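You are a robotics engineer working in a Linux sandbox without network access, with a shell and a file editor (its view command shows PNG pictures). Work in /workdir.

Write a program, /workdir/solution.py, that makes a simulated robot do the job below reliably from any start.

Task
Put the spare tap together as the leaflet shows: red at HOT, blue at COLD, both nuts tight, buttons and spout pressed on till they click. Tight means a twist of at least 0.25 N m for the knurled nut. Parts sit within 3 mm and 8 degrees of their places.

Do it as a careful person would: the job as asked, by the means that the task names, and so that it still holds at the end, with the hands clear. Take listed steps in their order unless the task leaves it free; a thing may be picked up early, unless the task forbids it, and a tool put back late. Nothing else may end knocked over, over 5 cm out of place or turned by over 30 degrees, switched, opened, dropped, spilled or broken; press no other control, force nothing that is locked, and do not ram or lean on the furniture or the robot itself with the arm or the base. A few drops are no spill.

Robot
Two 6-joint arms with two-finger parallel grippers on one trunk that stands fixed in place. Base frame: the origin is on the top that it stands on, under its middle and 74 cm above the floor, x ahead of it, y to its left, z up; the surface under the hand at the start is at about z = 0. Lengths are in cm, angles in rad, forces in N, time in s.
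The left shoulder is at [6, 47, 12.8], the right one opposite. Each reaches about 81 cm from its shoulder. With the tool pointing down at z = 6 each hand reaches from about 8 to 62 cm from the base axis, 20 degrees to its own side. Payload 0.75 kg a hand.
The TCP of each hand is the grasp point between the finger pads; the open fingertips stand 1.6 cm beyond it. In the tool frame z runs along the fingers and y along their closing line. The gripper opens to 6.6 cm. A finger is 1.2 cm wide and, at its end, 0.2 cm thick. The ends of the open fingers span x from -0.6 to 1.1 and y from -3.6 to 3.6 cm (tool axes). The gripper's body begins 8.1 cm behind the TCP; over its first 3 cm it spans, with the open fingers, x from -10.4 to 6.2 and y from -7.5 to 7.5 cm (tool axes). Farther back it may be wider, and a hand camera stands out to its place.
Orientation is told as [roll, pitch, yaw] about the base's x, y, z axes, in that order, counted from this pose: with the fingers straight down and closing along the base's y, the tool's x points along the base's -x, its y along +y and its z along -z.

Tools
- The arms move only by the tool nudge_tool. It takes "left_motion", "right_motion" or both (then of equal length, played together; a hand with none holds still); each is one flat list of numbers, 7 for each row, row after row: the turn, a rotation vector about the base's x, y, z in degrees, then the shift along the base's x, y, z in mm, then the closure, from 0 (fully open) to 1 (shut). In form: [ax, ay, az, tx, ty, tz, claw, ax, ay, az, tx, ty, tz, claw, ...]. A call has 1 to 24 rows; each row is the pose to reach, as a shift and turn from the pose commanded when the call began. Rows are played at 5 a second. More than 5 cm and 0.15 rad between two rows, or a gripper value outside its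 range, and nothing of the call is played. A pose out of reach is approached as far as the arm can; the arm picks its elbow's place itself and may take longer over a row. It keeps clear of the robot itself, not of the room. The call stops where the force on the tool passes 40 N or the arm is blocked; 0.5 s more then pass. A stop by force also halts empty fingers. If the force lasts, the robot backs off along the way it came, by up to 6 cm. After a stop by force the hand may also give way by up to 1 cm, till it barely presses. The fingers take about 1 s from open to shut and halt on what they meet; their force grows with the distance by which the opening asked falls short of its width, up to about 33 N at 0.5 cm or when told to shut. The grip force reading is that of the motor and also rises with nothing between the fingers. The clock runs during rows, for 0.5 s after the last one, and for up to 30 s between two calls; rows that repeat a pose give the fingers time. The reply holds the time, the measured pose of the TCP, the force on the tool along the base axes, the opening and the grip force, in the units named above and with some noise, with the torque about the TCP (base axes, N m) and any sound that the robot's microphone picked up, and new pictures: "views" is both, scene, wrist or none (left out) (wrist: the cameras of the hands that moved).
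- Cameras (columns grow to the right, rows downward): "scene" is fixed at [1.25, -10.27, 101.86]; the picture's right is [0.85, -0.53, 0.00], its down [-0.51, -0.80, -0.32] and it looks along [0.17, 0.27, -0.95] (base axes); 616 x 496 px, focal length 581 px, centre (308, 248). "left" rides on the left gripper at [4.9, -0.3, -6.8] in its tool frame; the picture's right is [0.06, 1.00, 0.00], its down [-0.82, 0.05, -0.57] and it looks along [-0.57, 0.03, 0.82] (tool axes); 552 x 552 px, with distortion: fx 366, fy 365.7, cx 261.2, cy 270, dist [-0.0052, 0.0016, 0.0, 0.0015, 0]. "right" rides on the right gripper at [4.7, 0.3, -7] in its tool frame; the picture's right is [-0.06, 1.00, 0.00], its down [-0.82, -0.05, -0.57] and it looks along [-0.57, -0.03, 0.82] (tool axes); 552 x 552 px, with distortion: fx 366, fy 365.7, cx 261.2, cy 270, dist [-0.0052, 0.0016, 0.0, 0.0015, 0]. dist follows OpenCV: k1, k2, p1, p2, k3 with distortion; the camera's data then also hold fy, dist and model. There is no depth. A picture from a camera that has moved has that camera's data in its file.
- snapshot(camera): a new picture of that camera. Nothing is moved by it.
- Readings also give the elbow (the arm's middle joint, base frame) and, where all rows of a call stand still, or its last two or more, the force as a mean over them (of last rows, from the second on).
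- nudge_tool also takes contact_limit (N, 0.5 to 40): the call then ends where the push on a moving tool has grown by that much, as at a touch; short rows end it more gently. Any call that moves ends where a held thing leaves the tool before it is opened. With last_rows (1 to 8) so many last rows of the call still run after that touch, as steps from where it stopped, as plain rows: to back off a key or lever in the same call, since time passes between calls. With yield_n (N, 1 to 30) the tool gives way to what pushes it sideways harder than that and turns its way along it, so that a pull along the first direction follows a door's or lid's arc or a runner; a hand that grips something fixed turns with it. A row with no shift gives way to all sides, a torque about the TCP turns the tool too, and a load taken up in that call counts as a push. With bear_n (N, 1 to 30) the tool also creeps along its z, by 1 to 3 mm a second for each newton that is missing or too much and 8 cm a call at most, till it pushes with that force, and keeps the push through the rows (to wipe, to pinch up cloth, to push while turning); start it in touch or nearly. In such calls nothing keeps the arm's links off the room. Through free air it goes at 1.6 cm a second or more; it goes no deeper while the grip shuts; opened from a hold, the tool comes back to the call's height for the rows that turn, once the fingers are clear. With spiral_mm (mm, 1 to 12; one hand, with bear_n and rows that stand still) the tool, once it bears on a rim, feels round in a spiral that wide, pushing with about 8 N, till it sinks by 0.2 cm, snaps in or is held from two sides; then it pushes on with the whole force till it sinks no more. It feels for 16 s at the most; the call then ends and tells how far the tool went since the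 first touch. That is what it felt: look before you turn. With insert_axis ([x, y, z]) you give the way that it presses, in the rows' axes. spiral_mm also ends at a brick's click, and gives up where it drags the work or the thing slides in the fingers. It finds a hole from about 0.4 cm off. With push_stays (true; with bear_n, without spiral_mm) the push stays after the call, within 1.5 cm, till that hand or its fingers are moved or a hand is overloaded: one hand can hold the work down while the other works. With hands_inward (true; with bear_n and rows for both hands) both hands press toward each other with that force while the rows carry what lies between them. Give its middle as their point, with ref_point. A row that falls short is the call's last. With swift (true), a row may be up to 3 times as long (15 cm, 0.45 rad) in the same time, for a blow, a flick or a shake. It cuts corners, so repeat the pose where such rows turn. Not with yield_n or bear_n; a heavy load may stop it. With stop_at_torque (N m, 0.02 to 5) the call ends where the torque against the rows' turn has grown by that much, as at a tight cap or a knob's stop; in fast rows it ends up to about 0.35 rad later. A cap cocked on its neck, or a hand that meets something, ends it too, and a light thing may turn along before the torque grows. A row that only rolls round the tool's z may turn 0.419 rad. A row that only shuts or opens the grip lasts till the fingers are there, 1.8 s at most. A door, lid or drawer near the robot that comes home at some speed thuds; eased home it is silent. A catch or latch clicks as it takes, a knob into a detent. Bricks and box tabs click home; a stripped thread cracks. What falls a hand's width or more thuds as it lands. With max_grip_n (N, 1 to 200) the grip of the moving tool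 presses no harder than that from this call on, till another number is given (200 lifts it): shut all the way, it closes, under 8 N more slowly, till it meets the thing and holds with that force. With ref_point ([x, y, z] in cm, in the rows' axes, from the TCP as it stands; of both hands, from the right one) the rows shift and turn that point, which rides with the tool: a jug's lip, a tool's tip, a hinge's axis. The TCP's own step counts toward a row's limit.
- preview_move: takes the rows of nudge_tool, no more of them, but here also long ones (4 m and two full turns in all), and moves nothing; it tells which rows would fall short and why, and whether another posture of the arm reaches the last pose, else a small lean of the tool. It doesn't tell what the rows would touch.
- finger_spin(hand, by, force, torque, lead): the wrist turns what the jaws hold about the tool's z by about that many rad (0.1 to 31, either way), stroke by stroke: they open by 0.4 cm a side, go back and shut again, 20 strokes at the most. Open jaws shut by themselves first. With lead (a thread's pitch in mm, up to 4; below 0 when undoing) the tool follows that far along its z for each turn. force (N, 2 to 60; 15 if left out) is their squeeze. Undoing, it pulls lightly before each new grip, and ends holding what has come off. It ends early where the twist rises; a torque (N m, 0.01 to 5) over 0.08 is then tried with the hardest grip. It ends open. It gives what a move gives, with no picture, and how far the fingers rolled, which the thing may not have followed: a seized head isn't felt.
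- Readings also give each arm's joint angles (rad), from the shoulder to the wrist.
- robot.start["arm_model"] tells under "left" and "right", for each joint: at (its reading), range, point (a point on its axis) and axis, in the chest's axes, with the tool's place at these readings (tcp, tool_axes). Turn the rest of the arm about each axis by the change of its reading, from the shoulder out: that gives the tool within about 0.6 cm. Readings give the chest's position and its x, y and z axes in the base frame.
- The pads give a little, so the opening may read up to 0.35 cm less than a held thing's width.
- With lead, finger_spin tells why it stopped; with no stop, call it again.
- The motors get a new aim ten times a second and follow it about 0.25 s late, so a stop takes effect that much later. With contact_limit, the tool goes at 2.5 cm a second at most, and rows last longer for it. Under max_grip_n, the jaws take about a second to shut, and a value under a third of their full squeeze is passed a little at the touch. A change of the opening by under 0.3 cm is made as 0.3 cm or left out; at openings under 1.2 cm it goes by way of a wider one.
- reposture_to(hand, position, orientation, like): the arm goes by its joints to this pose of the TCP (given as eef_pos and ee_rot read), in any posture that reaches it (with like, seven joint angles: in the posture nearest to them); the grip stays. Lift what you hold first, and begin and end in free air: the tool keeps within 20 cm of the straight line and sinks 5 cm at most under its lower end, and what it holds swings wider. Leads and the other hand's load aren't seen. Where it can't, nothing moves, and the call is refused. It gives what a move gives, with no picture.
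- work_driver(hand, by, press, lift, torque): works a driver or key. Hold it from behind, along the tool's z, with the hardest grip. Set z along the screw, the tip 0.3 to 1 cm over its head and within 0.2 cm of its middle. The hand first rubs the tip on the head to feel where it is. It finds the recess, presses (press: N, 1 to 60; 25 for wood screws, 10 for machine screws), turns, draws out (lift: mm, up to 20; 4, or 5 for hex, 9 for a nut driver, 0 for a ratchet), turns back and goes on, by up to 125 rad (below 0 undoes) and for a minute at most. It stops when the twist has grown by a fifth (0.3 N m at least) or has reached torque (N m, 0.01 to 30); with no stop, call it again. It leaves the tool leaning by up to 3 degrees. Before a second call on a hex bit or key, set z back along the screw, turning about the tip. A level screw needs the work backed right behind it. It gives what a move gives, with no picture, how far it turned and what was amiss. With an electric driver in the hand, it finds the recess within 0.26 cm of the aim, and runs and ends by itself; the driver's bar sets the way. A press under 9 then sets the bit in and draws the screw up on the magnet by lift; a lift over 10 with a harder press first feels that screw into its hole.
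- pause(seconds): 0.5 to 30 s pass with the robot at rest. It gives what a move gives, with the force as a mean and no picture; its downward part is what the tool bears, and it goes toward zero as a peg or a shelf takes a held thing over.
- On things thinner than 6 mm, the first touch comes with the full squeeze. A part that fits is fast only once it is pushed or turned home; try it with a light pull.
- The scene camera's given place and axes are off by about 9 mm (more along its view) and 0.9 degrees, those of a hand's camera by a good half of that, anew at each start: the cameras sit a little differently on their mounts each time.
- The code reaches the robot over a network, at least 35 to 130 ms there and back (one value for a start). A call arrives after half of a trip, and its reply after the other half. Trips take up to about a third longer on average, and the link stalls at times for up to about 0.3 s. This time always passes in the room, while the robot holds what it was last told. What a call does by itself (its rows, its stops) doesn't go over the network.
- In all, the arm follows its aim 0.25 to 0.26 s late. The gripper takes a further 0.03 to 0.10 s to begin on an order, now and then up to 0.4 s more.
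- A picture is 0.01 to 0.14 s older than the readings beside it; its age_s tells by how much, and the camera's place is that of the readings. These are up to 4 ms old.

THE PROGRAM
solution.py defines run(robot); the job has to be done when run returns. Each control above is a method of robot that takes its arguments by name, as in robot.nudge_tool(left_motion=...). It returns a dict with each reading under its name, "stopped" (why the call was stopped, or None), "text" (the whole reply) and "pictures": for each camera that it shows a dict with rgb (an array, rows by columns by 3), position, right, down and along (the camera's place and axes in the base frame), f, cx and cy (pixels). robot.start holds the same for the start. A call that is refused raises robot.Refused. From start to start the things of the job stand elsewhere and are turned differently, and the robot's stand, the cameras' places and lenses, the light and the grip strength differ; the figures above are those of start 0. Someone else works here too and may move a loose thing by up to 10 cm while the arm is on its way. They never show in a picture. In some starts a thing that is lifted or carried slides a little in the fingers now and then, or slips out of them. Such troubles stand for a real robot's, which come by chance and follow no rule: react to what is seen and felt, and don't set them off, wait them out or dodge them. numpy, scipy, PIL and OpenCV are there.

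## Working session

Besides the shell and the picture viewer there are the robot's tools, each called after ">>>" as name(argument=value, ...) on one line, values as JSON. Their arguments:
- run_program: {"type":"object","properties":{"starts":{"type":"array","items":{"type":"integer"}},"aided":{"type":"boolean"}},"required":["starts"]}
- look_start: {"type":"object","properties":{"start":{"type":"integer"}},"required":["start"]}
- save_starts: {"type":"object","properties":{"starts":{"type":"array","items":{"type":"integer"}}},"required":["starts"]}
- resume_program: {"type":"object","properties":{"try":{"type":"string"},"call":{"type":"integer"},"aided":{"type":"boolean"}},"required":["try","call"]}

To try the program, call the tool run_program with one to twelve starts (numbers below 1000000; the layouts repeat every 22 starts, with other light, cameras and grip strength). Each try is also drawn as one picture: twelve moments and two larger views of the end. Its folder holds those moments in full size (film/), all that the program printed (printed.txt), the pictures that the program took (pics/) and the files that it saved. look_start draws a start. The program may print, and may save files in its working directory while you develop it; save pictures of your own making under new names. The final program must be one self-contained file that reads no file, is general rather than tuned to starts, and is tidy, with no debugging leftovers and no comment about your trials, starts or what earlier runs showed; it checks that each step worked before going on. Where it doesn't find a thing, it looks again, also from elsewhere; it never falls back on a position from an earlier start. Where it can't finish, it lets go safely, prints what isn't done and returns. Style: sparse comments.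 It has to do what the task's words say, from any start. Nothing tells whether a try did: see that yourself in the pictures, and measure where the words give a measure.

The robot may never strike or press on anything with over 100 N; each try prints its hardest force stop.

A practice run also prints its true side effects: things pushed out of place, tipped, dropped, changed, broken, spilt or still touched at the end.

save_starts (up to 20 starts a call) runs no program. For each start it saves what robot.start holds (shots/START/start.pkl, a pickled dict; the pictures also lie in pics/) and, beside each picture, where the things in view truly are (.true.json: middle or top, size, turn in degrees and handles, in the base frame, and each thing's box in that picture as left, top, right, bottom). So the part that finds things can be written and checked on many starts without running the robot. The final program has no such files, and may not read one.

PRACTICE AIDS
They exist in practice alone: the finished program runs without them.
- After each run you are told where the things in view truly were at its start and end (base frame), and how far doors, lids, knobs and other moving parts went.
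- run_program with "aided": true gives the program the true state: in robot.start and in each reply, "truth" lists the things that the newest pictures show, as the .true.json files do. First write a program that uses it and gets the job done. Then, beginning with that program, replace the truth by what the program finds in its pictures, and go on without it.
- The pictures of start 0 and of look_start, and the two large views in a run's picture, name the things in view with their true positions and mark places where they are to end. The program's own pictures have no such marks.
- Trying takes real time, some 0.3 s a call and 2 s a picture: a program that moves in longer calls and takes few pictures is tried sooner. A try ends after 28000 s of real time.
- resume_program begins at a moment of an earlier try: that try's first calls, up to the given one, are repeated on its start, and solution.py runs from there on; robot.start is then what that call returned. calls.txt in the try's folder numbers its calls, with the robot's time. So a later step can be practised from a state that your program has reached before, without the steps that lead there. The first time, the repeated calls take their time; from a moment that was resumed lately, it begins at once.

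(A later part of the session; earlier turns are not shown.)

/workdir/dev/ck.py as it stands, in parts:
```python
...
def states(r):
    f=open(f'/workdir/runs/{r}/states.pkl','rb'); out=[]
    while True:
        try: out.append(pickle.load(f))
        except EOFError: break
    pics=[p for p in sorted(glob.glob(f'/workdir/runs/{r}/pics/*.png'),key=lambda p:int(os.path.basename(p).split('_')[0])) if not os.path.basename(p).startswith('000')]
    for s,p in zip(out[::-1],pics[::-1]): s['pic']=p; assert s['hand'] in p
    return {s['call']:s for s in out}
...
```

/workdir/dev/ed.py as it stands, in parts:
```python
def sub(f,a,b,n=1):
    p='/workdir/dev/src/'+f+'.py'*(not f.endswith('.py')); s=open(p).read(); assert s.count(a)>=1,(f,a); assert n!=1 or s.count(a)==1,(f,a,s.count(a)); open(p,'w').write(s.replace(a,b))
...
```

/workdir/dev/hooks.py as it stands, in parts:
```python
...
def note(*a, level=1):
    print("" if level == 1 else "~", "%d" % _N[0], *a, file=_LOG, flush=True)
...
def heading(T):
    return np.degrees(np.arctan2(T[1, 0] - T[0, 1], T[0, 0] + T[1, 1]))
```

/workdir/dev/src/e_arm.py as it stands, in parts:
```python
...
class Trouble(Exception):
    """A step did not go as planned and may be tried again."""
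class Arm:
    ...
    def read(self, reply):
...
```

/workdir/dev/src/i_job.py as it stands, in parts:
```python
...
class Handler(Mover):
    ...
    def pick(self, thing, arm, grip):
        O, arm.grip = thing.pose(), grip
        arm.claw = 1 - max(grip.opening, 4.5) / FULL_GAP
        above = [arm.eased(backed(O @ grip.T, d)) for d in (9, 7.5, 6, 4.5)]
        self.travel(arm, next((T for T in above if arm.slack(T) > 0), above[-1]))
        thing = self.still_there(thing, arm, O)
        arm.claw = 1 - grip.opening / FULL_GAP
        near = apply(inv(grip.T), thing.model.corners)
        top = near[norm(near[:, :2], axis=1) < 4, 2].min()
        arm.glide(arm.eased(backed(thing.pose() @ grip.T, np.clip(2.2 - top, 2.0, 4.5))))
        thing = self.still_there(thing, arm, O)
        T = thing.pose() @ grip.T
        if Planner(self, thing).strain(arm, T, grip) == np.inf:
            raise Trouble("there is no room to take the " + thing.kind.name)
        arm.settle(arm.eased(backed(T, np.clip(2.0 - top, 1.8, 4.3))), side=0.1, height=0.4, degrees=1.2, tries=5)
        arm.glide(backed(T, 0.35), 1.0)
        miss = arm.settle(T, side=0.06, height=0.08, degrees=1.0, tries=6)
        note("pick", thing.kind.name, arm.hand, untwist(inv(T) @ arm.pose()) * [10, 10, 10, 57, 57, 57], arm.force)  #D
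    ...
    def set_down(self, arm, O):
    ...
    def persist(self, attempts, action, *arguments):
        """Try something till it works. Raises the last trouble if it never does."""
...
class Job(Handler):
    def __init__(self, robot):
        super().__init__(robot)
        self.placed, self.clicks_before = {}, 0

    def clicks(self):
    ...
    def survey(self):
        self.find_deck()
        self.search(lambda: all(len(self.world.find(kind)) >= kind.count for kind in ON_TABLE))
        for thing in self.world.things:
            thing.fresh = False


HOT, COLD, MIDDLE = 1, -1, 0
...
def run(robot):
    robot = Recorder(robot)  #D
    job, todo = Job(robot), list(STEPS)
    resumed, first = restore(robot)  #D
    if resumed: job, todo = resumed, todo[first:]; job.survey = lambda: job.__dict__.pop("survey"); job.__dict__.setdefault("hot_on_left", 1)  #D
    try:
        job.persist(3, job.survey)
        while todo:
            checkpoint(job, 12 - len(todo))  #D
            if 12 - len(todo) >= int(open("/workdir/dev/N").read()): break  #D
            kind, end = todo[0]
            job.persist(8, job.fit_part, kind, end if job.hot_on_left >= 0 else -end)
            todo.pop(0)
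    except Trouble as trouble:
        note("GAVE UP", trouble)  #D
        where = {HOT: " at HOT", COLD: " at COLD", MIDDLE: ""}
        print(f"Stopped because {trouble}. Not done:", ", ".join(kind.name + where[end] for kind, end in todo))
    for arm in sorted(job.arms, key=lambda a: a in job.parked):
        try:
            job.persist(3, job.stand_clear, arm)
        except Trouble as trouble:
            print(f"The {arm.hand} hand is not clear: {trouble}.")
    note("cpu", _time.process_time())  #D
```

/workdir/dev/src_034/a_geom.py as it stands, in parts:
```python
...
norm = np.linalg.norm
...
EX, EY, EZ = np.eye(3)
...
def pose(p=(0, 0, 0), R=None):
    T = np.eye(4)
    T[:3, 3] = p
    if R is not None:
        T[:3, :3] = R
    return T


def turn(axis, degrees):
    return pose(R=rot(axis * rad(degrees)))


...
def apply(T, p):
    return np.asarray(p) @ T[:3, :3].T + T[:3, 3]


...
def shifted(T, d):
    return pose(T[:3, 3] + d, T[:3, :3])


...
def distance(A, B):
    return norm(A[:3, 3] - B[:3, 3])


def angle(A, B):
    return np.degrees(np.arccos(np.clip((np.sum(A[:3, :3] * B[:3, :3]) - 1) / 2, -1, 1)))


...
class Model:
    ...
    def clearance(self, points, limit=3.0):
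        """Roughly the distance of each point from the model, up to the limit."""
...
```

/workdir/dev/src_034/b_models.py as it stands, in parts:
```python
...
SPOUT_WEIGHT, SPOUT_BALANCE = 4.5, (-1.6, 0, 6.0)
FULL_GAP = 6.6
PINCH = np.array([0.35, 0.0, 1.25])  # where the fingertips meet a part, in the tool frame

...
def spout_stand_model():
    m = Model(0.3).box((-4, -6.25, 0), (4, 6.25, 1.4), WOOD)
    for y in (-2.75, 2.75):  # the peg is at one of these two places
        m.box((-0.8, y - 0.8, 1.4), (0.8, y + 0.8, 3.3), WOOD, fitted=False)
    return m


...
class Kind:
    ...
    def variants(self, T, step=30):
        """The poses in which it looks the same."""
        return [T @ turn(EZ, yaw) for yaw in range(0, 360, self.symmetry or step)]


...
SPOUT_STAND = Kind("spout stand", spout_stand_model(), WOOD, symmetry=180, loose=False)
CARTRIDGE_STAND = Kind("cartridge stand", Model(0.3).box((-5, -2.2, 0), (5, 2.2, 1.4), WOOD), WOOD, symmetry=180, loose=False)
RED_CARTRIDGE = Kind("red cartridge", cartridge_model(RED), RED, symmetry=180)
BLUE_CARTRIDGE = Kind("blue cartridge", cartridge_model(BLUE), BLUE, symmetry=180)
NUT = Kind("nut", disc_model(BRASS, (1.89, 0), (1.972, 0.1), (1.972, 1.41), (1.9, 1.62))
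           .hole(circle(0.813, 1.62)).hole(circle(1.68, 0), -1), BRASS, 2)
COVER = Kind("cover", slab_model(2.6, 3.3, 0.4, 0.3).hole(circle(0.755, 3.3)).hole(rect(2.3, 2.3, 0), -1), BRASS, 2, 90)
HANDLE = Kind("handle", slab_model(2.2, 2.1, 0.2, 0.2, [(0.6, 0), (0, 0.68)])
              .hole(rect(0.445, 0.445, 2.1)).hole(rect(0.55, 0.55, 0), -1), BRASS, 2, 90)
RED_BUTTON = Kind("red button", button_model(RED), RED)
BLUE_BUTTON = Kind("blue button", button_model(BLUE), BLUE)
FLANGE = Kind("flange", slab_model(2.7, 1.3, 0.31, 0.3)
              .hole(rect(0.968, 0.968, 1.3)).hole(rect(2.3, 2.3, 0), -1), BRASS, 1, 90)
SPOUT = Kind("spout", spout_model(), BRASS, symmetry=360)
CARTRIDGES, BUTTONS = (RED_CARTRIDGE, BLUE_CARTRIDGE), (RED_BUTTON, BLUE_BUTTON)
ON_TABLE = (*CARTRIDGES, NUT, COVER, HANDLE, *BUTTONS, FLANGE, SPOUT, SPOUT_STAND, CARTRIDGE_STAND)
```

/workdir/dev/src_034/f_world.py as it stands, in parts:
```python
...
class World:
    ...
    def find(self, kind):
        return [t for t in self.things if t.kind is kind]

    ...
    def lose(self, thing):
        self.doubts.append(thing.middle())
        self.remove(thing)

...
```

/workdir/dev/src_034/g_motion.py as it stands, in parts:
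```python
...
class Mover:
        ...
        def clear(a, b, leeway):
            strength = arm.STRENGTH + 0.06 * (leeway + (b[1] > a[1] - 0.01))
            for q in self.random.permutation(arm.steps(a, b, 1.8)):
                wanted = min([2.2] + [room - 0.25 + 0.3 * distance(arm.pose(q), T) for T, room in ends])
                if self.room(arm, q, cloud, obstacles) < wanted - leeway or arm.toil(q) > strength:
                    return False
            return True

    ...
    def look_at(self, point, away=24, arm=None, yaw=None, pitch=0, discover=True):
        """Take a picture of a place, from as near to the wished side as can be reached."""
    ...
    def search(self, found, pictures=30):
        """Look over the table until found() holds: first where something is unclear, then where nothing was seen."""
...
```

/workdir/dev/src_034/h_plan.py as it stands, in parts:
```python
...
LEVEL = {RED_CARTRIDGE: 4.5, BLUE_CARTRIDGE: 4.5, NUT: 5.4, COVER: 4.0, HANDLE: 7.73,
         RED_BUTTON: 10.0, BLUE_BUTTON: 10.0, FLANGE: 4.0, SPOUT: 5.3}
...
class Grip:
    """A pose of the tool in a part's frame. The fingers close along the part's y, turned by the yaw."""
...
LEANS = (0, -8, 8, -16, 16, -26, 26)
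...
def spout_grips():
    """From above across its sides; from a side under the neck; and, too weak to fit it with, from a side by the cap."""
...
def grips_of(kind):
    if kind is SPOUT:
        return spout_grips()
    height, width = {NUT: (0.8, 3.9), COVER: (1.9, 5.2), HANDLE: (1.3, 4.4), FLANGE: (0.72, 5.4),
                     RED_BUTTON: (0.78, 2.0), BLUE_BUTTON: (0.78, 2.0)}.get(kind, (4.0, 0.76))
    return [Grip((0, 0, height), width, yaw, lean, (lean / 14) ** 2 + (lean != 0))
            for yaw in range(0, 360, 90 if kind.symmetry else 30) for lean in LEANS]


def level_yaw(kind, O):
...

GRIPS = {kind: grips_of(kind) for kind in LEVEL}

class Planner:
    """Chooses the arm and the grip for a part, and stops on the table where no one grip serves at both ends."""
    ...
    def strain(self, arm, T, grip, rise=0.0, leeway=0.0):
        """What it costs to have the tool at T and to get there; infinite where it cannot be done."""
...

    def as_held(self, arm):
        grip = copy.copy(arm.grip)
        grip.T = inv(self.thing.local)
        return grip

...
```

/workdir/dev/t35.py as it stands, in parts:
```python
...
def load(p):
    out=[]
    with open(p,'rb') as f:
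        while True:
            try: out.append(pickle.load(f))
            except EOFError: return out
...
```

```bash
cd /workdir; cp dev/final_040.py solution.py; ls runs | tail -30; ls runs/040_start660010; cat dev/build.py; cat dev/hooks.py; cat dev/x_chaos.py; cat dev/st1.py
```

```text
038_start6148
038_start7149
038_start8150
038_start9151
039_start440000
039_start440001
039_start440002
039_start440003
039_start440004
039_start440005
039_start440006
039_start440007
039_start440008
039_start440009
039_start440012
039_start440013
040_start660010
040_start660011
040_start660012
040_start660013
040_start660014
040_start660015
040_start660016
040_start660017
040_start660018
040_start660019
040_start660020
040_start660021
041_start660010
041_start660019
calls.txt
film
film.png
pics
printed.txt
solution.py
import glob,sys,re
final='final' in sys.argv; extra=[a for a in sys.argv[1:] if a.endswith('.py')]
out=''
for f in sorted(glob.glob('/workdir/dev/src/*.py')):
    out+=open(f).read()
    if f.endswith('a_geom.py') and not final: out+=open('/workdir/dev/hooks.py').read()
for e in extra: out+='\n\n'+open(e).read()
if final: out=''.join(l for l in out.splitlines(True) if not l.rstrip().endswith('#D'))
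compile(out,'solution.py','exec'); open('/workdir/solution.py','w').write(out); print(len(out.splitlines()),'lines')

import time as _time, pickle as _pickle, os as _os
np.set_printoptions(linewidth=250, suppress=True, precision=2)
_LOG = open("log.txt", "w"); _ST = open("states.pkl", "wb"); _N = [0, 0]
def note(*a, level=1):
    print("" if level == 1 else "~", "%d" % _N[0], *a, file=_LOG, flush=True)
def show(world, view, arm):
    im = np.ascontiguousarray((255 * (np.clip(view.rgb[..., ::-1], 0, 255) / 255.) ** .7).astype("uint8"))
    bodies = world.bodies(arm)
    for k, (m, T) in enumerate(bodies):
        if view.inside(view.project(apply(T, m.corners)), -20).any():
            o = Outline(view, m, T, bodies[:k] + bodies[k + 1:], 1)
            for p in o.uv: im[int(round(p[1])), int(round(p[0]))] = (0, 255, 0) if world.things[k].seen_in is view else (255, 0, 255)
    _pickle.dump(dict(call=_N[0], hand=arm.hand, gap=arm.gap, mount=arm.mount, balance=arm.balance, camera=arm.camera(), truth=arm.reply.get("truth"), things=[(t.kind.name, T, t.seen_in is view, type(t.parent).__name__) for t, (m, T) in zip(world.things, bodies)]), _ST); _ST.flush()
    im = im[::-1, ::-1].copy(); cv2.putText(im, "%d %s" % (_N[0], arm.hand[0]), (4, 18), 0, .6, (0, 255, 255), 2)
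    _os.makedirs("an", exist_ok=True); cv2.imwrite("an/%04d.jpg" % _N[0], im, [1, 88])
class Recorder:
    def __init__(self, robot):
        self.r, self.start, self.Refused = robot, robot.start, robot.Refused
        self.f = open("calls.pkl", "wb"); self.dump("start", {}, robot.start)
    def dump(self, name, kw, o):
        o = dict(o); o["pictures"] = {k: {a: b for a, b in p.items() if a != "rgb"} for k, p in o.get("pictures", {}).items()}
        _pickle.dump((name, kw, o), self.f); self.f.flush()
    def __getattr__(self, name):
        def call(**kw):
            _N[0] += 1
            try: o = getattr(self.r, name)(**kw)
            except self.Refused as e: note("REFUSED", name, e); raise
            self.dump(name, kw, o)
            extra = [l for l in o["text"].split("\n") if not l.startswith(("t:", "left_", "right_", "chest ", "stops so far", "left joints allow", "right joints allow"))]
            if extra and name != "snapshot": note("TEXT", name, extra)
            return o
        return call
class _P(_pickle.Pickler):
    def persistent_id(self, o):
        if isinstance(o, Recorder): return ("robot",)
        if isinstance(o, Kind): return ("kind", o.name)
        if isinstance(o, Model): return ("model", next(k.name for k in _kinds() if k.model is o))
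        if isinstance(o, View) and o is not self.keep: return ("none",)
class _U(_pickle.Unpickler):
    def persistent_load(self, p):
        if p[0] == "robot": return self.robot
        if p[0] == "none": return None
        k = next(k for k in _kinds() if k.name == p[1]); return k if p[0] == "kind" else k.model
    def find_class(self, m, n):
        return globals()[n] if n in globals() and not m.startswith(("numpy", "builtins", "scipy", "copyreg")) else super().find_class(m, n)
def _kinds(): return [v for v in globals().values() if isinstance(v, Kind)]
def checkpoint(job, tag):
    import sys, types
    name = Kind.__module__
    if name not in sys.modules or not hasattr(sys.modules[name], "Kind"):
        sys.modules.setdefault(name, types.ModuleType(name)).__dict__.update({k: v for k, v in globals().items() if isinstance(v, type)})
    replies = [a.reply for a in job.arms]; view = job.last_view
    for a in job.arms: a.reply = {k: v for k, v in a.reply.items() if k != "pictures"}
    import copy
    job.last_view = copy.copy(view); job.last_view.rgb = job.last_view.maps = job.last_view.looks = None
    _os.makedirs("ck", exist_ok=True)
    with open("ck/%d.pkl" % _N[0], "wb") as f:
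        p = _P(f); p.keep = job.last_view; p.dump((job, tag, _N[0]))
    job.last_view = view
    for a, r in zip(job.arms, replies): a.reply = r
    note("CHECKPOINT", tag)
def restore(robot):
    if robot.start["t"] < 1: return None, None
    with open(open("/workdir/dev/CK").read().strip(), "rb") as f:
        u = _U(f); u.robot = robot; job, tag, _N[0] = u.load()
    return job, tag
def truth(reply, *names):
    return [(t["name"], t["centre"], t["yaw"], t["tilt"]) for t in reply.get("truth", []) if any(n in t["name"] for n in names)]
def heading(T):
    return np.degrees(np.arctan2(T[1, 0] - T[0, 1], T[0, 0] + T[1, 1]))
_pick, _rec, _look = Handler.pick, World.recognise, World.look
_rng, _last = [], []
def _chaos(self, thing, arm, grip):
    _pick(self, thing, arm, grip)
    if not _rng: _rng.append(np.random.default_rng(int(abs(self.robot.start["left_eef_pos"][0] * 1000 + self.robot.start["right_eef_pos"][1] * 100)) + 1))
    rng = _rng[0]
    if rng.uniform() < 0.25 and not arm.held.askew and arm.held:
        start = arm.pose()
        for _ in range(200):
            to = apply(self.deck.pose(), (0, rng.choice([-10, 0, 10]), 0)) - start[:3, 3]
            T = pose(start[:3, 3] + unit(to * [1, 1, 0]) * rng.uniform(0, 14) + rng.uniform(0, 8) * EZ) @ pose(R=rot(rng.normal(0, .35, 3)) @ start[:3, :3])
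            if arm.slack(T) > .05 and self.room(arm, arm.solve(T), self.cloud(arm), self.world.obstacles()) > 1.0 and arm.toil(arm.solve(T)) < .92:
                self.travel(arm, T); break
        note("DROP", arm.held.kind.name, "chaos", arm.held.middle())
        with suppress(Trouble): arm.set_gap(6.6)
        arm.glide(shifted(arm.pose(), 3 * EZ)); arm.set_gap(0, rows=7)
        raise Trouble("chaos")
def _rec2(self, kind, patches):
    _rec(self, kind, patches); note("TRUTH", truth(_last[0].reply, kind.name))
def _look2(self, arm, discover=True):
    _last[:] = [arm]; return _look(self, arm, discover)
Handler.pick, World.recognise, World.look = _chaos, _rec2, _look2
import pickle,glob,json,sys,numpy as np,os
tr={}
for d in glob.glob('/workdir/shots/*'):
    k=int(os.path.basename(d))%22
    for f in glob.glob(d+'/pics/*.true.json'):
        j=json.load(open(f)); j=j if isinstance(j,list) else j.get('things',j)
        for t in j:
            if 'stand' in t['name']: tr[k,t['name']]=(np.array(t['centre'][:2]),t['yaw'])
print(len(tr))
for b in sys.argv[1:]:
  for d in sorted(glob.glob('/workdir/runs/%s*'%b)):
    k=int(d.split('start')[1])%22; f=open(d+'/states.pkl','rb')
    ck=sorted(int(os.path.basename(x)[:-4]) for x in glob.glob(d+'/ck/*'))
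    H={'spout stand':[],'cartridge stand':[]}
    while True:
        try: s=pickle.load(f)
        except EOFError: break
        for name in H:
            ts=[t for t in s['things'] if t[0]==name]
            if (k,name) not in tr: continue
            e=[]
            for t in ts:
                O=s['camera']@t[1]; yaw=np.degrees(np.arctan2(O[1,0],O[0,0]))
                e.append((np.hypot(*(O[:2,3]-tr[k,name][0])),(yaw-tr[k,name][1]+90+90)%180-90))
            H[name].append((s['call'],e))
    out=[]
    for name,h in H.items():
        h=[x for x in h if x[0]>=ck[0]-0]
        if not h: continue
        es=[e for c,x in h for e in x]
        if not es: out.append(name+' NONE'); continue
        off=np.median([e[1] for e in es])
        out.append('%s first %s max %.1f/%.0f yawoff %.0f miss %d dup %d'%(name[:4],' '.join('%.1f/%.0f'%e for e in h[0][1]),max(e[0] for e in es),max(abs((e[1]-off+90)%180-90) for e in es),off,sum(not x for c,x in h),sum(len(x)>1 for c,x in h)))
    print(d.split('/')[-1],' | '.join(out))
```

```bash
cd /workdir; python - <<'E'
import json
L=json.load(open('dev/layouts.json'))
print(type(L), len(L))
k=list(L)[0] if isinstance(L,dict) else 0
print(json.dumps(L[k])[:1500])
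E
ls shots | head -30; cat dev/ed.py; cat dev/sm.py
```

```text
<class 'dict'> 22
[{"name": "red cartridge", "centre": [14.1, 32.8, 3.2], "yaw": 42.0, "tilt": 0}, {"name": "valve cover", "centre": [43.0, 20.9, 1.7], "yaw": -93.0, "tilt": 0}, {"name": "square handle", "centre": [16.1, 22.0, 1.1], "yaw": 5.0, "tilt": 0}, {"name": "blue cartridge", "centre": [42.9, 29.1, 3.2], "yaw": -32.0, "tilt": 0}, {"name": "valve cover", "centre": [51.2, 46.7, 1.7], "yaw": -111.0, "tilt": 0}, {"name": "square handle", "centre": [34.9, 36.5, 1.1], "yaw": 139.0, "tilt": 0}, {"name": "spout flange", "centre": [16.3, -5.7, 0.7], "yaw": 72.0, "tilt": 0}, {"name": "knurled nut", "centre": [13.0, 2.6, 0.8], "yaw": 42.0, "tilt": 0}, {"name": "red button", "centre": [37.5, 26.3, 0.6], "yaw": 93.0, "tilt": 0}, {"name": "knurled nut", "centre": [26.0, -9.1, 0.8], "yaw": 59.0, "tilt": 0}, {"name": "blue button", "centre": [22.5, 32.9, 0.6], "yaw": 128.0, "tilt": 0}, {"name": "tap spout", "centre": [38.2, -7.7, 4.3], "yaw": 172.0, "tilt": 16}, {"name": "cartridge stand", "centre": [21.5, 12.0, 0.7], "yaw": -90.0, "tilt": 0}, {"name": "leaflet", "centre": [59.6, 13.2, 13.3], "yaw": -93.0, "tilt": 0}, {"name": "spout stand", "centre": [37.7, -22.0, 1.7], "yaw": -90.0, "tilt": 0}]
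0
1
10
11
12
13
14
15
16
17
18
19
2
20
21
22
23
24
25
26
27
28
29
3
30
31
32
33
34
35
def sub(f,a,b,n=1):
    p='/workdir/dev/src/'+f+'.py'*(not f.endswith('.py')); s=open(p).read(); assert s.count(a)>=1,(f,a); assert n!=1 or s.count(a)==1,(f,a,s.count(a)); open(p,'w').write(s.replace(a,b))
def between(f,a,b,new):
    p='/workdir/dev/src/'+f+'.py'*(not f.endswith('.py')); s=open(p).read(); assert s.count(a)==1,(f,a,s.count(a)); i=s.index(a); j=s.index(b,i+1) if b else len(s); open(p,'w').write(s[:i]+new+s[j:])
import re,glob,sys
for d in sorted(glob.glob('/workdir/runs/%s*'%sys.argv[1])):
    out=[];n=0;tw=[];step=-1
    for l in open(d+'/log.txt'):
        if l.startswith('~'): continue
        c=l.split()[0] if l.split() else ''
        if 'CHECKPOINT' in l: step=l.split()[-1]
        if ' pick ' in l: n=0
        if ' lowered ' in l: n+=1
        if ' placed ' in l and n>1: out.append('#%s:%s x%d'%(step,c,n))
        if 'TROUBLE' in l: out.append('#%s:%s[%s]'%(step,c,l.split('TROUBLE')[1].strip().replace('the ','')[:60]))
        if 'heard: thud' in l or 'heard: pop' in l or 'crack' in l: out.append('%s %s'%(c,re.search(r'heard: \w+',l)[0]))
        if 'stopped in row' in l and 'torque' not in l: out.append('%s{%s}'%(c,re.search(r'\): ([^;]*)',l)[1][:40]))
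        if ' twists ' in l:
            v=[float(x) for x in re.findall(r'-?\d+\.\d+',l.split(']')[0])]; tw.append('%.2f'%max(v))
        if ' pressed ' in l: out.append('pr%s'%step+('' if l.strip().endswith('True') else '!'))
    print(d.split('start')[1],'tw',','.join(tw),'|',' '.join(out),'|',' '.join(l for l in open(d+'/printed.txt') if not l.startswith('Trying'))[:200])
```

```bash
cd /workdir; cat > dev/st4.py <<'E'
import pickle,glob,sys,numpy as np,cv2,os
ims=[]
for d in sorted(glob.glob('/workdir/runs/039*'))[:8]:
    f=open(d+'/states.pkl','rb'); best={}
    while True:
        try: s=pickle.load(f)
        except EOFError: break
        for t in s['things']:
            if 'stand' in t[0] and t[2]:
                p=t[1][:3,3]; off=np.hypot(p[0],p[1])/p[2]; c=np.linalg.norm(p)+40*off
                if t[0] not in best or c<best[t[0]][0]: best[t[0]]=(c,s['call'],p)
    for n in ('spout stand','cartridge stand'):
        if n in best and (n[0]=='s' or len(ims)%4==3):
            c,call,p=best[n]; im=cv2.imread(d+'/an/%04d.jpg'%call)
            u,v=int(552-(261+366*p[0]/p[2])),int(552-(270+366*p[1]/p[2]))
            im=cv2.copyMakeBorder(im,150,150,150,150,0); ims.append(im[v:v+300,u:u+300])
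ims=ims[:8]
while len(ims)<8: ims.append(ims[0]*0)
cv2.imwrite('/workdir/dev/stands.png',np.vstack([np.hstack(ims[:4]),np.hstack(ims[4:])]))
E
python dev/st4.py; python - <<'E'
import json,numpy as np
L=json.load(open('/workdir/dev/layouts.json'))
for k,v in L.items():
    g=lambda n:[t for t in v if t['name']==n]
    s,sp,c=g('spout stand'),g('tap spout'),g('cartridge stand')
    print(k,[(t['centre'],t['yaw'],t['tilt']) for t in s+sp+c])
E
```

```text
0 [([37.7, -22.0, 1.7], -90.0, 0), ([38.2, -7.7, 4.3], 172.0, 16), ([21.5, 12.0, 0.7], -90.0, 0)]
1 [([42.9, -32.5, 1.7], -70.0, 0), ([51.1, -27.2, 3.0], -135.0, 102), ([26.5, 7.0, 0.7], -90.0, 0)]
2 [([35.5, -37.4, 1.7], -87.0, 0), ([30.7, -45.8, 2.6], -102.0, 89)]
3 [([28.5, -26.3, 1.7], -66.0, 0), ([23.8, -34.7, 2.1], 72.0, 89), ([26.5, 7.0, 0.7], -90.0, 0)]
4 [([37.7, -27.0, 1.7], -90.0, 0), ([29.1, -29.0, 2.1], 59.0, 89), ([21.5, 7.0, 0.7], -90.0, 0)]
5 [([37.7, -22.0, 1.7], -90.0, 0), ([27.8, -34.7, 2.1], 91.0, 89), ([21.5, 12.0, 0.7], -90.0, 0)]
6 [([32.8, -17.0, 1.7], -90.0, 0), ([25.6, -21.8, 2.1], 83.0, 89), ([16.5, 17.0, 0.7], -90.0, 0)]
7 [([28.7, -29.0, 1.7], -76.0, 0), ([27.6, -35.9, 2.8], -78.0, 89), ([16.5, 7.0, 0.7], -90.0, 0)]
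8 [([46.0, -42.5, 1.7], -103.0, 0), ([38.7, -41.0, 3.1], -168.0, 89), ([21.5, -3.0, 0.7], -90.0, 0)]
9 [([42.7, -17.0, 1.7], -90.0, 0), ([45.0, -12.3, 2.6], 20.0, 89), ([26.5, 17.0, 0.7], -90.0, 0)]
10 [([28.9, -33.8, 1.7], -95.0, 0), ([28.3, -42.2, 2.1], 102.0, 89), ([16.5, 2.0, 0.7], -90.0, 0)]
11 [([32.4, -33.5, 1.7], -115.0, 0), ([32.7, -39.9, 2.1], 126.0, 89), ([21.5, 2.0, 0.7], -90.0, 0)]
12 [([48.4, -20.9, 1.7], -102.0, 0), ([41.5, -26.5, 2.7], -127.0, 89), ([26.5, 17.0, 0.7], -90.0, 0)]
13 [([37.8, -21.7, 1.7], -91.0, 0), ([40.4, -31.8, 2.1], -159.0, 89), ([21.5, 12.0, 0.7], -90.0, 0)]
14 [([37.7, -22.0, 1.7], -90.0, 0), ([30.1, -8.5, 2.1], 93.0, 89), ([21.5, 12.0, 0.7], -90.0, 0)]
15 [([49.7, -24.8, 1.7], -119.0, 0), ([47.1, -23.2, 6.5], -119.0, 4), ([26.5, 12.0, 0.7], -90.0, 0)]
16 [([42.8, -32.0, 1.7], -90.0, 0), ([43.8, -28.1, 2.8], 58.0, 89), ([26.5, 2.0, 0.7], -90.0, 0)]
17 [([33.8, -35.4, 1.7], -93.0, 0), ([23.6, -34.7, 2.1], 15.0, 89), ([21.5, 2.0, 0.7], -90.0, 0)]
18 [([45.8, -33.4, 1.7], -108.0, 0), ([43.2, -40.2, 2.1], 101.0, 89), ([21.5, 2.0, 0.7], -90.0, 0)]
19 [([27.6, -25.8, 1.7], -78.0, 0), ([31.6, -32.7, 2.1], 128.0, 89), ([26.5, 12.0, 0.7], -90.0, 0)]
20 [([42.8, -17.0, 1.7], -90.0, 0), ([36.3, -22.6, 2.1], 116.0, 89), ([26.5, 17.0, 0.7], -90.0, 0)]
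21 [([31.3, -31.7, 1.7], -63.0, 0), ([38.3, -36.1, 2.7], -62.0, 84), ([16.5, 7.0, 0.7], -90.0, 0)]
```

View /workdir/dev/stands.png

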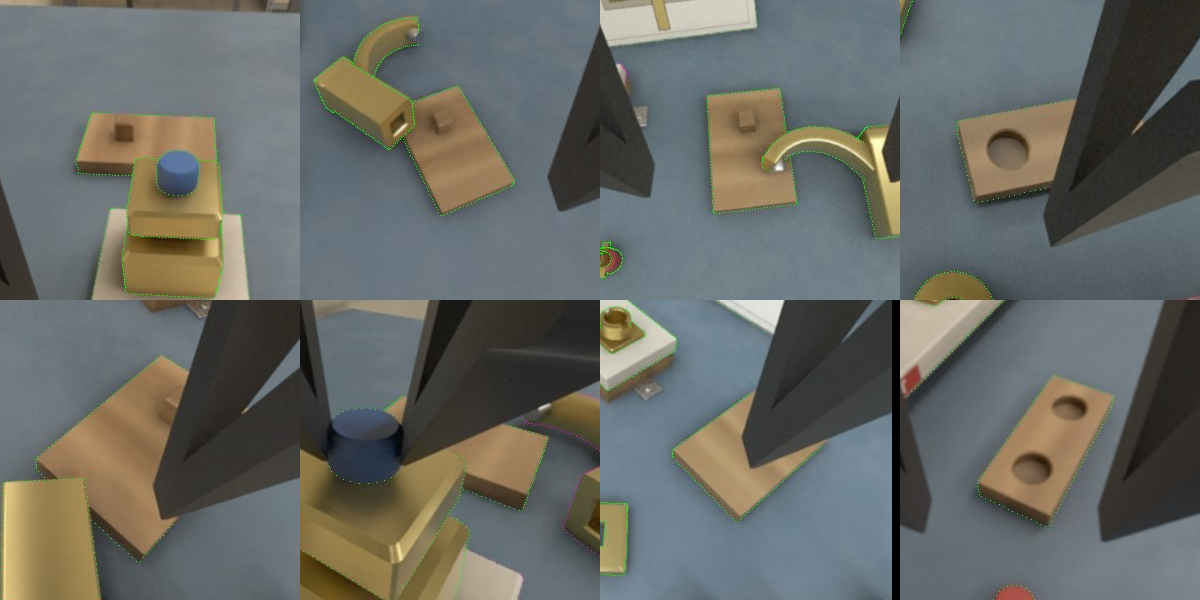

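```bash
cd /workdir; cp -r dev/src dev/src_040; python - <<'E'
exec(open('/workdir/dev/ed.py').read())
sub('b_models','''CARTRIDGES, BUTTONS = (RED_CARTRIDGE, BLUE_CARTRIDGE), (RED_BUTTON, BLUE_BUTTON)
ON_TABLE = (*CARTRIDGES, NUT, COVER, HANDLE, *BUTTONS, FLANGE, SPOUT, SPOUT_STAND, CARTRIDGE_STAND)''',
'''CARTRIDGES, BUTTONS, STANDS = (RED_CARTRIDGE, BLUE_CARTRIDGE), (RED_BUTTON, BLUE_BUTTON), (SPOUT_STAND, CARTRIDGE_STAND)
ON_TABLE = (*CARTRIDGES, NUT, COVER, HANDLE, *BUTTONS, FLANGE, SPOUT, *STANDS)''')
sub('b_models','''    for y in (-2.75, 2.75):  # the peg is at one of these two places
''','''    for y in PEG_PLACES:
''')
sub('b_models','''FULL_GAP = 6.6
''','''PEG_PLACES = (-2.75, 2.75)  # the spout stand has its peg at one of these
FULL_GAP = 6.6
''')
sub('h_plan','''        return spout_grips()
    height, width =''','''        return spout_grips()
    if kind is SPOUT_STAND:
        return [Grip((0, y, 2.4), 1.6, yaw, lean, (lean / 14) ** 2)
                for y in PEG_PLACES for yaw in range(0, 360, 90) for lean in LEANS]
    if kind is CARTRIDGE_STAND:
        return [Grip((0, 0, 0.8), 4.4, yaw, lean, (lean / 14) ** 2) for yaw in (0, 180) for lean in LEANS]
    height, width =''')
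sub('h_plan','GRIPS = {kind: grips_of(kind) for kind in LEVEL}','GRIPS = {kind: grips_of(kind) for kind in ON_TABLE}')
sub('h_plan','''    def as_held(self, arm):''','''    def shift(self, goal):
        """The arm and grip that take a stand to a pose on the table; not where the fingers have closed in vain."""
        def cost(hold):
            arm, grip = hold
            T = self.thing.pose() @ grip.T
            missed = sum(distance(T, S) < 2 for _, S in self.shunned)
            return grip.cost + self.strain(arm, T, grip) + self.strain(arm, goal @ grip.T, grip) + 30 * missed

        best = min(itertools.product(self.arms, GRIPS[self.kind]), key=cost)
        if cost(best) == np.inf:
            raise Trouble("no grip was found for the " + self.kind.name)
        return best

    def as_held(self, arm):''')
sub('i_job','''< 4, 2].min()
''','''< 4, 2].min(initial=0.6)
''')
sub('i_job','''        self.placed, self.clicks_before = {}, 0
''','''        self.placed, self.stand_places, self.clicks_before = {}, {}, 0
''')
sub('i_job','''        for thing in self.world.things:
            thing.fresh = False

''','''        for thing in sorted(self.world.things, key=lambda t: t.credit):
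            thing.fresh = False
            if thing.kind in STANDS:
                self.stand_places[thing.kind] = thing.pose()

    def find_stand(self, kind):
        place = self.stand_places[kind]

        def near():
            return [t for t in self.world.find(kind) if distance(t.pose(), place) < 25]

        for stand in self.world.find(kind):
            self.world.lose(stand)
        self.look_at(place[:3, 3], 32)
        if not self.search(near, 8):
            raise Trouble("the " + kind.name + " was not found")
        return min(near(), key=lambda t: distance(t.pose(), place))

    def put_back(self, kind):
        """Return a stand to its place, in case a dropped part has knocked it away."""
        for _ in range(3):
            arm = next((a for a in self.arms if a.held), None)
            stand = arm.held if arm else self.find_stand(kind)
            goal = min(kind.variants(self.stand_places[kind]), key=lambda V: angle(V, stand.pose()))
            note("stand", kind.name, "off %.1f cm %.0f deg" % (distance(goal, stand.pose()), angle(goal, stand.pose())))  #D
            if arm is None:
                if distance(goal, stand.pose()) < 3.5 and angle(goal, stand.pose()) < 20:
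                    return
                arm, grip = Planner(self, stand, self.shunned).shift(goal)
                self.pick(stand, arm, grip)
            self.set_down(arm, goal)
        raise Trouble("it does not stay there")

''')
sub('i_job','''    for arm in sorted(job.arms, key=lambda a: a in job.parked):''','''    for kind in job.stand_places if job.world.fallen else ():
        try:
            job.persist(5, job.put_back, kind)
        except Trouble as trouble:
            print(f"The {kind.name} may not be in its place: {trouble}.")
    for arm in sorted(job.arms, key=lambda a: a in job.parked):''')
E
sed -n 1,60p dev/src/a_geom.py | grep -n "def " ; grep -n "def distance" -A4 dev/src/a_geom.py; grep -n "def angle" -A4 dev/src/a_geom.py
```

```text
21:def unit(v):
25:def rot(v):
32:def rotvec(R):
36:def pose(p=(0, 0, 0), R=None):
44:def turn(axis, degrees):
48:def inv(T):
52:def apply(T, p):
56:def twist(x):
60:def untwist(T):
72:def distance(A, B):
73-    return norm(A[:3, 3] - B[:3, 3])
74-
75-
76-def angle(A, B):
76:def angle(A, B):
77-    return np.degrees(np.arccos(np.clip((np.sum(A[:3, :3] * B[:3, :3]) - 1) / 2, -1, 1)))
78-
79-
80-def tilt(T):
```

```bash
cd /workdir; python - <<'E'
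exec(open('/workdir/dev/ed.py').read())
sub('i_job','kind.variants(self.stand_places[kind]), key','kind.variants(self.stand_places[stand.kind]), key')
sub('i_job','if job.world.fallen else ():','if job.world.fallen and not todo else ():')
E
cat > dev/x_stand.py <<'E'
_fit = Job.fit_part
def _fit2(self, kind, side):
    _fit(self, kind, side)
    if kind is not SPOUT: return
    rng = np.random.default_rng(int(abs(self.robot.start["left_eef_pos"][0] * 1000 + self.robot.start["right_eef_pos"][1] * 100)) + 1)
    for k in STANDS:
        if k is CARTRIDGE_STAND and rng.uniform() < 0.6: continue
        true = self.stand_places[k]
        obstacles = self.world.obstacles(self.world.find(k))
        for _ in range(300):
            a = rng.uniform(0, 6.28)
            P = shifted(true, rng.uniform(5.5, 10) * np.array([np.cos(a), np.sin(a), 0])) @ turn(EZ, rng.uniform(-60, 60))
            if clearance(apply(P, k.model.skin), obstacles) > 0.8 and P[0, 3] < 52: break
        else: continue
        self.stand_places[k] = P
        note("DISPLACE", k.name, true[:2, 3], heading(true), "->", P[:2, 3], heading(P))
        try: self.persist(5, self.put_back, k)
        except Trouble as t: note("DISPLACE FAILED", t)
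        self.stand_places[k] = true
    self.shunned.clear()
    note("DISPLACED")
    if not self.world.fallen: self.world.fallen.append(SPOUT)
Job.fit_part = _fit2
E
cat dev/N; python dev/build.py dev/x_stand.py
```

```text
12
2503 lines
```

>>> run_program(starts=[770000,770001,770002,770003,770004,770005])

```text
start 770000: the program ran to its end; ended at 1188 s after 775 calls; force stops 0; side effects: none; picture: runs/042_start770000/film.png
truly, at the start (base frame, cm): red cartridge middle [14.0, 32.8, 3.2], turned 42.0 degrees; valve cover middle [42.9, 20.9, 1.7], turned -93.0 degrees; square handle middle [16.1, 22.0, 1.1], turned 5.0 degrees; blue cartridge middle [42.9, 29.1, 3.2], turned -32.0 degrees; valve cover middle [51.2, 46.7, 1.7], turned -111.0 degrees; square handle middle [34.9, 36.5, 1.1], turned 139.0 degrees; spout flange middle [16.3, -5.7, 0.7], turned 72.0 degrees; knurled nut middle [13.0, 2.6, 0.8], turned 42.0 degrees; red button middle [37.5, 26.3, 0.6], turned 94.0 degrees; knurled nut middle [26.0, -9.1, 0.8], turned 59.0 degrees; blue button middle [22.5, 32.9, 0.6], turned 128.0 degrees; tap spout middle [38.2, -7.6, 4.3], turned 172.0 degrees; cartridge stand middle [21.5, 12.0, 0.7], turned -90.0 degrees; spout stand middle [37.8, -22.0, 1.7], turned -90.0 degrees; leaflet middle [59.6, 13.2, 13.3], turned -93.0 degrees
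truly, at the end (base frame, cm): valve cover middle [34.9, 15.0, 5.7], turned 180.0 degrees; square handle middle [35.0, 14.9, 8.8], turned 0.0 degrees; valve cover middle [35.0, -4.9, 5.7], turned 90.0 degrees; square handle middle [35.0, -5.1, 8.8], turned -90.0 degrees; spout flange middle [35.0, 4.9, 4.7], turned 90.0 degrees; red button middle [35.0, 15.0, 10.6], turned -18.0 degrees; blue button middle [35.0, -5.0, 10.6], turned -121.0 degrees; tap spout middle [30.0, 5.0, 10.8], turned -90.0 degrees; spout stand middle [37.9, -22.0, 1.7], turned -90.0 degrees
Trying again because no grip was found for the cartridge stand.
Trying again because no grip was found for the cartridge stand.
Trying again because no grip was found for the cartridge stand.
Trying again because no grip was found for the cartridge stand.

start 770001: the program ran to its end; ended at 1300 s after 852 calls; force stops 0; side effects: none; picture: runs/042_start770001/film.png
truly, at the start (base frame, cm): red cartridge middle [49.4, 12.2, 3.2], turned 125.0 degrees; valve cover middle [15.5, 31.5, 1.7], turned -107.0 degrees; square handle middle [53.0, 34.6, 1.1], turned 20.0 degrees; blue cartridge middle [48.5, -3.5, 3.2], turned 124.0 degrees; valve cover middle [16.2, 4.0, 1.7], turned 23.0 degrees; square handle middle [44.3, 36.1, 1.1], turned -97.0 degrees; spout flange middle [10.7, -19.1, 0.7], turned -123.0 degrees; knurled nut middle [28.2, -3.7, 0.8], turned -101.0 degrees; red button middle [26.3, 23.4, 0.6], turned -173.0 degrees; knurled nut middle [27.3, -15.0, 0.8], turned -103.0 degrees; blue button middle [20.5, 15.8, 0.6], turned -53.0 degrees; tap spout middle [51.1, -27.2, 3.0], turned -135.0 degrees; cartridge stand middle [26.5, 7.0, 0.7], turned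 -90.0 degrees; leaflet middle [65.6, 5.6, 13.3], turned -88.0 degrees; spout stand middle [42.9, -32.5, 1.7], turned -70.0 degrees
truly, at the end (base frame, cm): valve cover middle [39.9, -10.0, 5.7], turned -90.0 degrees; square handle middle [40.0, -9.9, 8.8], turned -1.0 degrees; valve cover middle [39.9, 10.0, 5.7], turned 0.0 degrees; square handle middle [40.0, 10.0, 8.8], turned -180.0 degrees; spout flange middle [40.1, 0.1, 4.7], turned 90.0 degrees; red button middle [40.0, 10.0, 10.6], turned -174.0 degrees; blue button middle [40.0, -10.0, 10.6], turned -75.0 degrees; tap spout middle [35.0, 0.0, 10.8], turned -90.0 degrees; spout stand middle [42.9, -32.5, 1.7], turned -70.0 degrees
Trying again because the fingers did not get round the blue button.

start 770002: the program ran to its end; ended at 1436 s after 898 calls; force stops 0; side effects: none; picture: runs/042_start770002/film.png
truly, at the start (base frame, cm): red cartridge middle [25.4, -24.2, 3.2], turned -1.0 degrees; valve cover middle [11.8, 5.3, 1.7], turned 149.0 degrees; square handle middle [14.8, -11.3, 1.1], turned -115.0 degrees; blue cartridge middle [17.4, -2.1, 3.2], turned -158.0 degrees; valve cover middle [49.8, 24.1, 1.7], turned -41.0 degrees; square handle middle [32.3, 13.8, 1.1], turned 90.0 degrees; spout flange middle [14.7, -27.1, 0.7], turned -102.0 degrees; knurled nut middle [34.0, -10.3, 0.8], turned -174.0 degrees; red button middle [28.6, 6.8, 0.6], turned 118.0 degrees; knurled nut middle [25.5, -15.3, 0.8], turned -85.0 degrees; blue button middle [27.4, 23.8, 0.6], turned 107.0 degrees; tap spout middle [30.7, -45.8, 2.6], turned -102.0 degrees; spout stand middle [35.5, -37.4, 1.7], turned -87.0 degrees; leaflet middle [58.6, -17.2, 13.3], turned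 -84.0 degrees
truly, at the end (base frame, cm): valve cover middle [40.0, -20.0, 5.7], turned 90.0 degrees; square handle middle [40.1, -20.0, 8.8], turned 180.0 degrees; valve cover middle [40.0, 0.0, 5.7], turned 90.0 degrees; square handle middle [40.0, 0.0, 8.8], turned -90.0 degrees; spout flange middle [40.0, -9.9, 4.7], turned 180.0 degrees; red button middle [40.0, 0.0, 10.6], turned 119.0 degrees; blue button middle [40.0, -20.1, 10.6], turned 142.0 degrees; tap spout middle [35.0, -10.0, 10.8], turned -90.0 degrees; spout stand middle [35.5, -37.5, 1.7], turned -87.0 degrees
Trying again because the arm stopped in row 9 (right hand): the held thing left the tool.
Trying again because the arm stopped in row 3 (right hand): the held thing left the tool.

start 770003: the program ran to its end; ended at 1547 s after 938 calls; force stops 0; side effects: none; picture: runs/042_start770003/film.png
truly, at the start (base frame, cm): red cartridge middle [48.5, -7.0, 3.2], turned -67.0 degrees; valve cover middle [34.4, 22.0, 1.7], turned -40.0 degrees; square handle middle [53.0, 35.1, 1.1], turned 1.0 degrees; blue cartridge middle [9.9, 20.8, 3.2], turned -94.0 degrees; valve cover middle [49.1, 12.1, 1.7], turned 112.0 degrees; square handle middle [21.5, 31.8, 1.1], turned 36.0 degrees; spout flange middle [28.7, -3.5, 0.7], turned 156.0 degrees; knurled nut middle [17.9, 6.3, 0.8], turned -100.0 degrees; red button middle [16.8, 12.5, 0.6], turned -177.0 degrees; knurled nut middle [17.5, -15.8, 0.8], turned -99.0 degrees; blue button middle [35.7, 31.8, 0.6], turned 173.0 degrees; tap spout middle [23.8, -34.7, 2.1], turned 72.0 degrees; spout stand middle [28.5, -26.4, 1.7], turned -66.0 degrees; cartridge stand middle [26.5, 7.0, 0.7], turned -90.0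 degrees; leaflet middle [65.5, 2.1, 13.3], turned -88.0 degrees
truly, at the end (base frame, cm): valve cover middle [40.1, -10.0, 5.7], turned 0.0 degrees; square handle middle [40.1, 9.9, 8.8], turned -90.0 degrees; valve cover middle [40.0, 9.9, 5.7], turned 0.0 degrees; square handle middle [40.0, -10.0, 8.8], turned 90.0 degrees; spout flange middle [39.9, -0.1, 4.7], turned 180.0 degrees; red button middle [40.0, 10.0, 10.6], turned -176.0 degrees; blue button middle [40.0, -10.0, 10.6], turned -154.0 degrees; tap spout middle [35.0, 0.0, 10.8], turned -90.0 degrees; spout stand middle [29.0, -26.2, 1.7], turned -66.0 degrees
Trying again because the blue button is not where it was.
Trying again because the spout stand was not gripped.
Trying again because the spout stand was not gripped.

start 770004: the program ran to its end; ended at 722 s after 420 calls; force stops 0; side effects: none; picture: runs/042_start770004/film.png
truly, at the start (base frame, cm): red cartridge middle [27.6, 3.3, 3.2], turned -70.0 degrees; valve cover middle [42.4, -3.1, 1.7], turned -90.0 degrees; square handle middle [29.7, 29.6, 1.1], turned 101.0 degrees; blue cartridge middle [19.6, -7.1, 3.2], turned -122.0 degrees; valve cover middle [42.3, 21.4, 1.7], turned -168.0 degrees; square handle middle [8.2, 24.4, 1.1], turned 29.0 degrees; spout flange middle [11.7, -17.9, 0.7], turned 169.0 degrees; knurled nut middle [11.3, -3.3, 0.8], turned 15.0 degrees; red button middle [16.1, 21.3, 0.6], turned -54.0 degrees; knurled nut middle [20.6, -13.3, 0.8], turned -173.0 degrees; blue button middle [21.6, 17.3, 0.6], turned 47.0 degrees; tap spout middle [29.1, -29.0, 2.1], turned 59.0 degrees; cartridge stand middle [21.5, 7.0, 0.7], turned -90.0 degrees; leaflet middle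 [60.0, -0.5, 13.3], turned -94.0 degrees; spout stand middle [37.8, -27.0, 1.7], turned -90.0 degrees
truly, at the end (base frame, cm): red cartridge middle [35.0, 10.0, 7.6], turned -91.0 degrees; valve cover middle [42.4, -3.1, 1.7], turned -90.0 degrees; square handle middle [29.7, 29.6, 1.1], turned 101.0 degrees; blue cartridge middle [35.0, -9.9, 7.6], turned -90.0 degrees; valve cover middle [35.1, 9.9, 5.7], turned -180.0 degrees; square handle middle [8.2, 24.4, 1.1], turned 29.0 degrees; spout flange middle [11.7, -17.9, 0.7], turned 169.0 degrees; red button middle [16.1, 21.3, 0.6], turned -54.0 degrees; knurled nut middle [35.0, -10.0, 5.8], turned 132.0 degrees; blue button middle [21.6, 17.3, 0.6], turned 47.0 degrees; tap spout middle [29.1, -29.0, 2.1], turned 59.0 degrees; spout stand middle [37.8, -27.0, 1.7], turned -90.0 degrees
Trying again because the nut is not where it was.
Trying again because no grip was found for the cover.
Trying again because no grip was found for the cover.
Trying again because no grip was found for the cover.
Trying again because no grip was found for the cover.
Trying again because no grip was found for the cover.
Trying again because no grip was found for the cover.
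Trying again because no grip was found for the cover.
Stopped because no grip was found for the cover. Not done: cover at COLD, handle at HOT, handle at COLD, red button at HOT, blue button at COLD, flange, spout

start 770005: the program ran to its end; ended at 1235 s after 792 calls; force stops 0; side effects: none; picture: runs/042_start770005/film.png
truly, at the start (base frame, cm): red cartridge middle [42.6, 10.0, 3.2], turned 49.0 degrees; valve cover middle [27.7, 30.5, 1.7], turned 95.0 degrees; square handle middle [21.8, 43.4, 1.1], turned 2.0 degrees; blue cartridge middle [28.8, 5.9, 3.2], turned 22.0 degrees; valve cover middle [38.6, 25.1, 1.7], turned 145.0 degrees; square handle middle [41.9, 38.6, 1.1], turned 75.0 degrees; spout flange middle [21.4, -19.8, 0.7], turned -130.0 degrees; knurled nut middle [12.3, 13.7, 0.8], turned -142.0 degrees; red button middle [18.8, 21.8, 0.6], turned 6.0 degrees; knurled nut middle [21.8, -8.8, 0.8], turned 133.0 degrees; blue button middle [13.9, 21.0, 0.6], turned 102.0 degrees; tap spout middle [27.8, -34.7, 2.1], turned 91.0 degrees; cartridge stand middle [21.5, 12.0, 0.7], turned -90.0 degrees; spout stand middle [37.7, -22.0, 1.7], turned -90.0 degrees; leaflet middle [60.4, 6.0, 13.3], turned -87.0 degrees
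truly, at the end (base frame, cm): valve cover middle [35.0, -4.9, 5.7], turned 180.0 degrees; square handle middle [35.0, -5.0, 8.8], turned 90.0 degrees; valve cover middle [35.1, 15.1, 5.7], turned 90.0 degrees; square handle middle [35.1, 14.9, 8.8], turned 0.0 degrees; spout flange middle [35.0, 5.0, 4.7], turned 90.0 degrees; red button middle [35.1, 15.0, 10.6], turned 10.0 degrees; blue button middle [35.0, -5.0, 10.6], turned -28.0 degrees; tap spout middle [30.0, 5.0, 10.8], turned -90.0 degrees; spout stand middle [37.9, -22.0, 1.7], turned -90.0 degrees
Trying again because the arm stopped in row 16 (right hand): the held thing left the tool.
```

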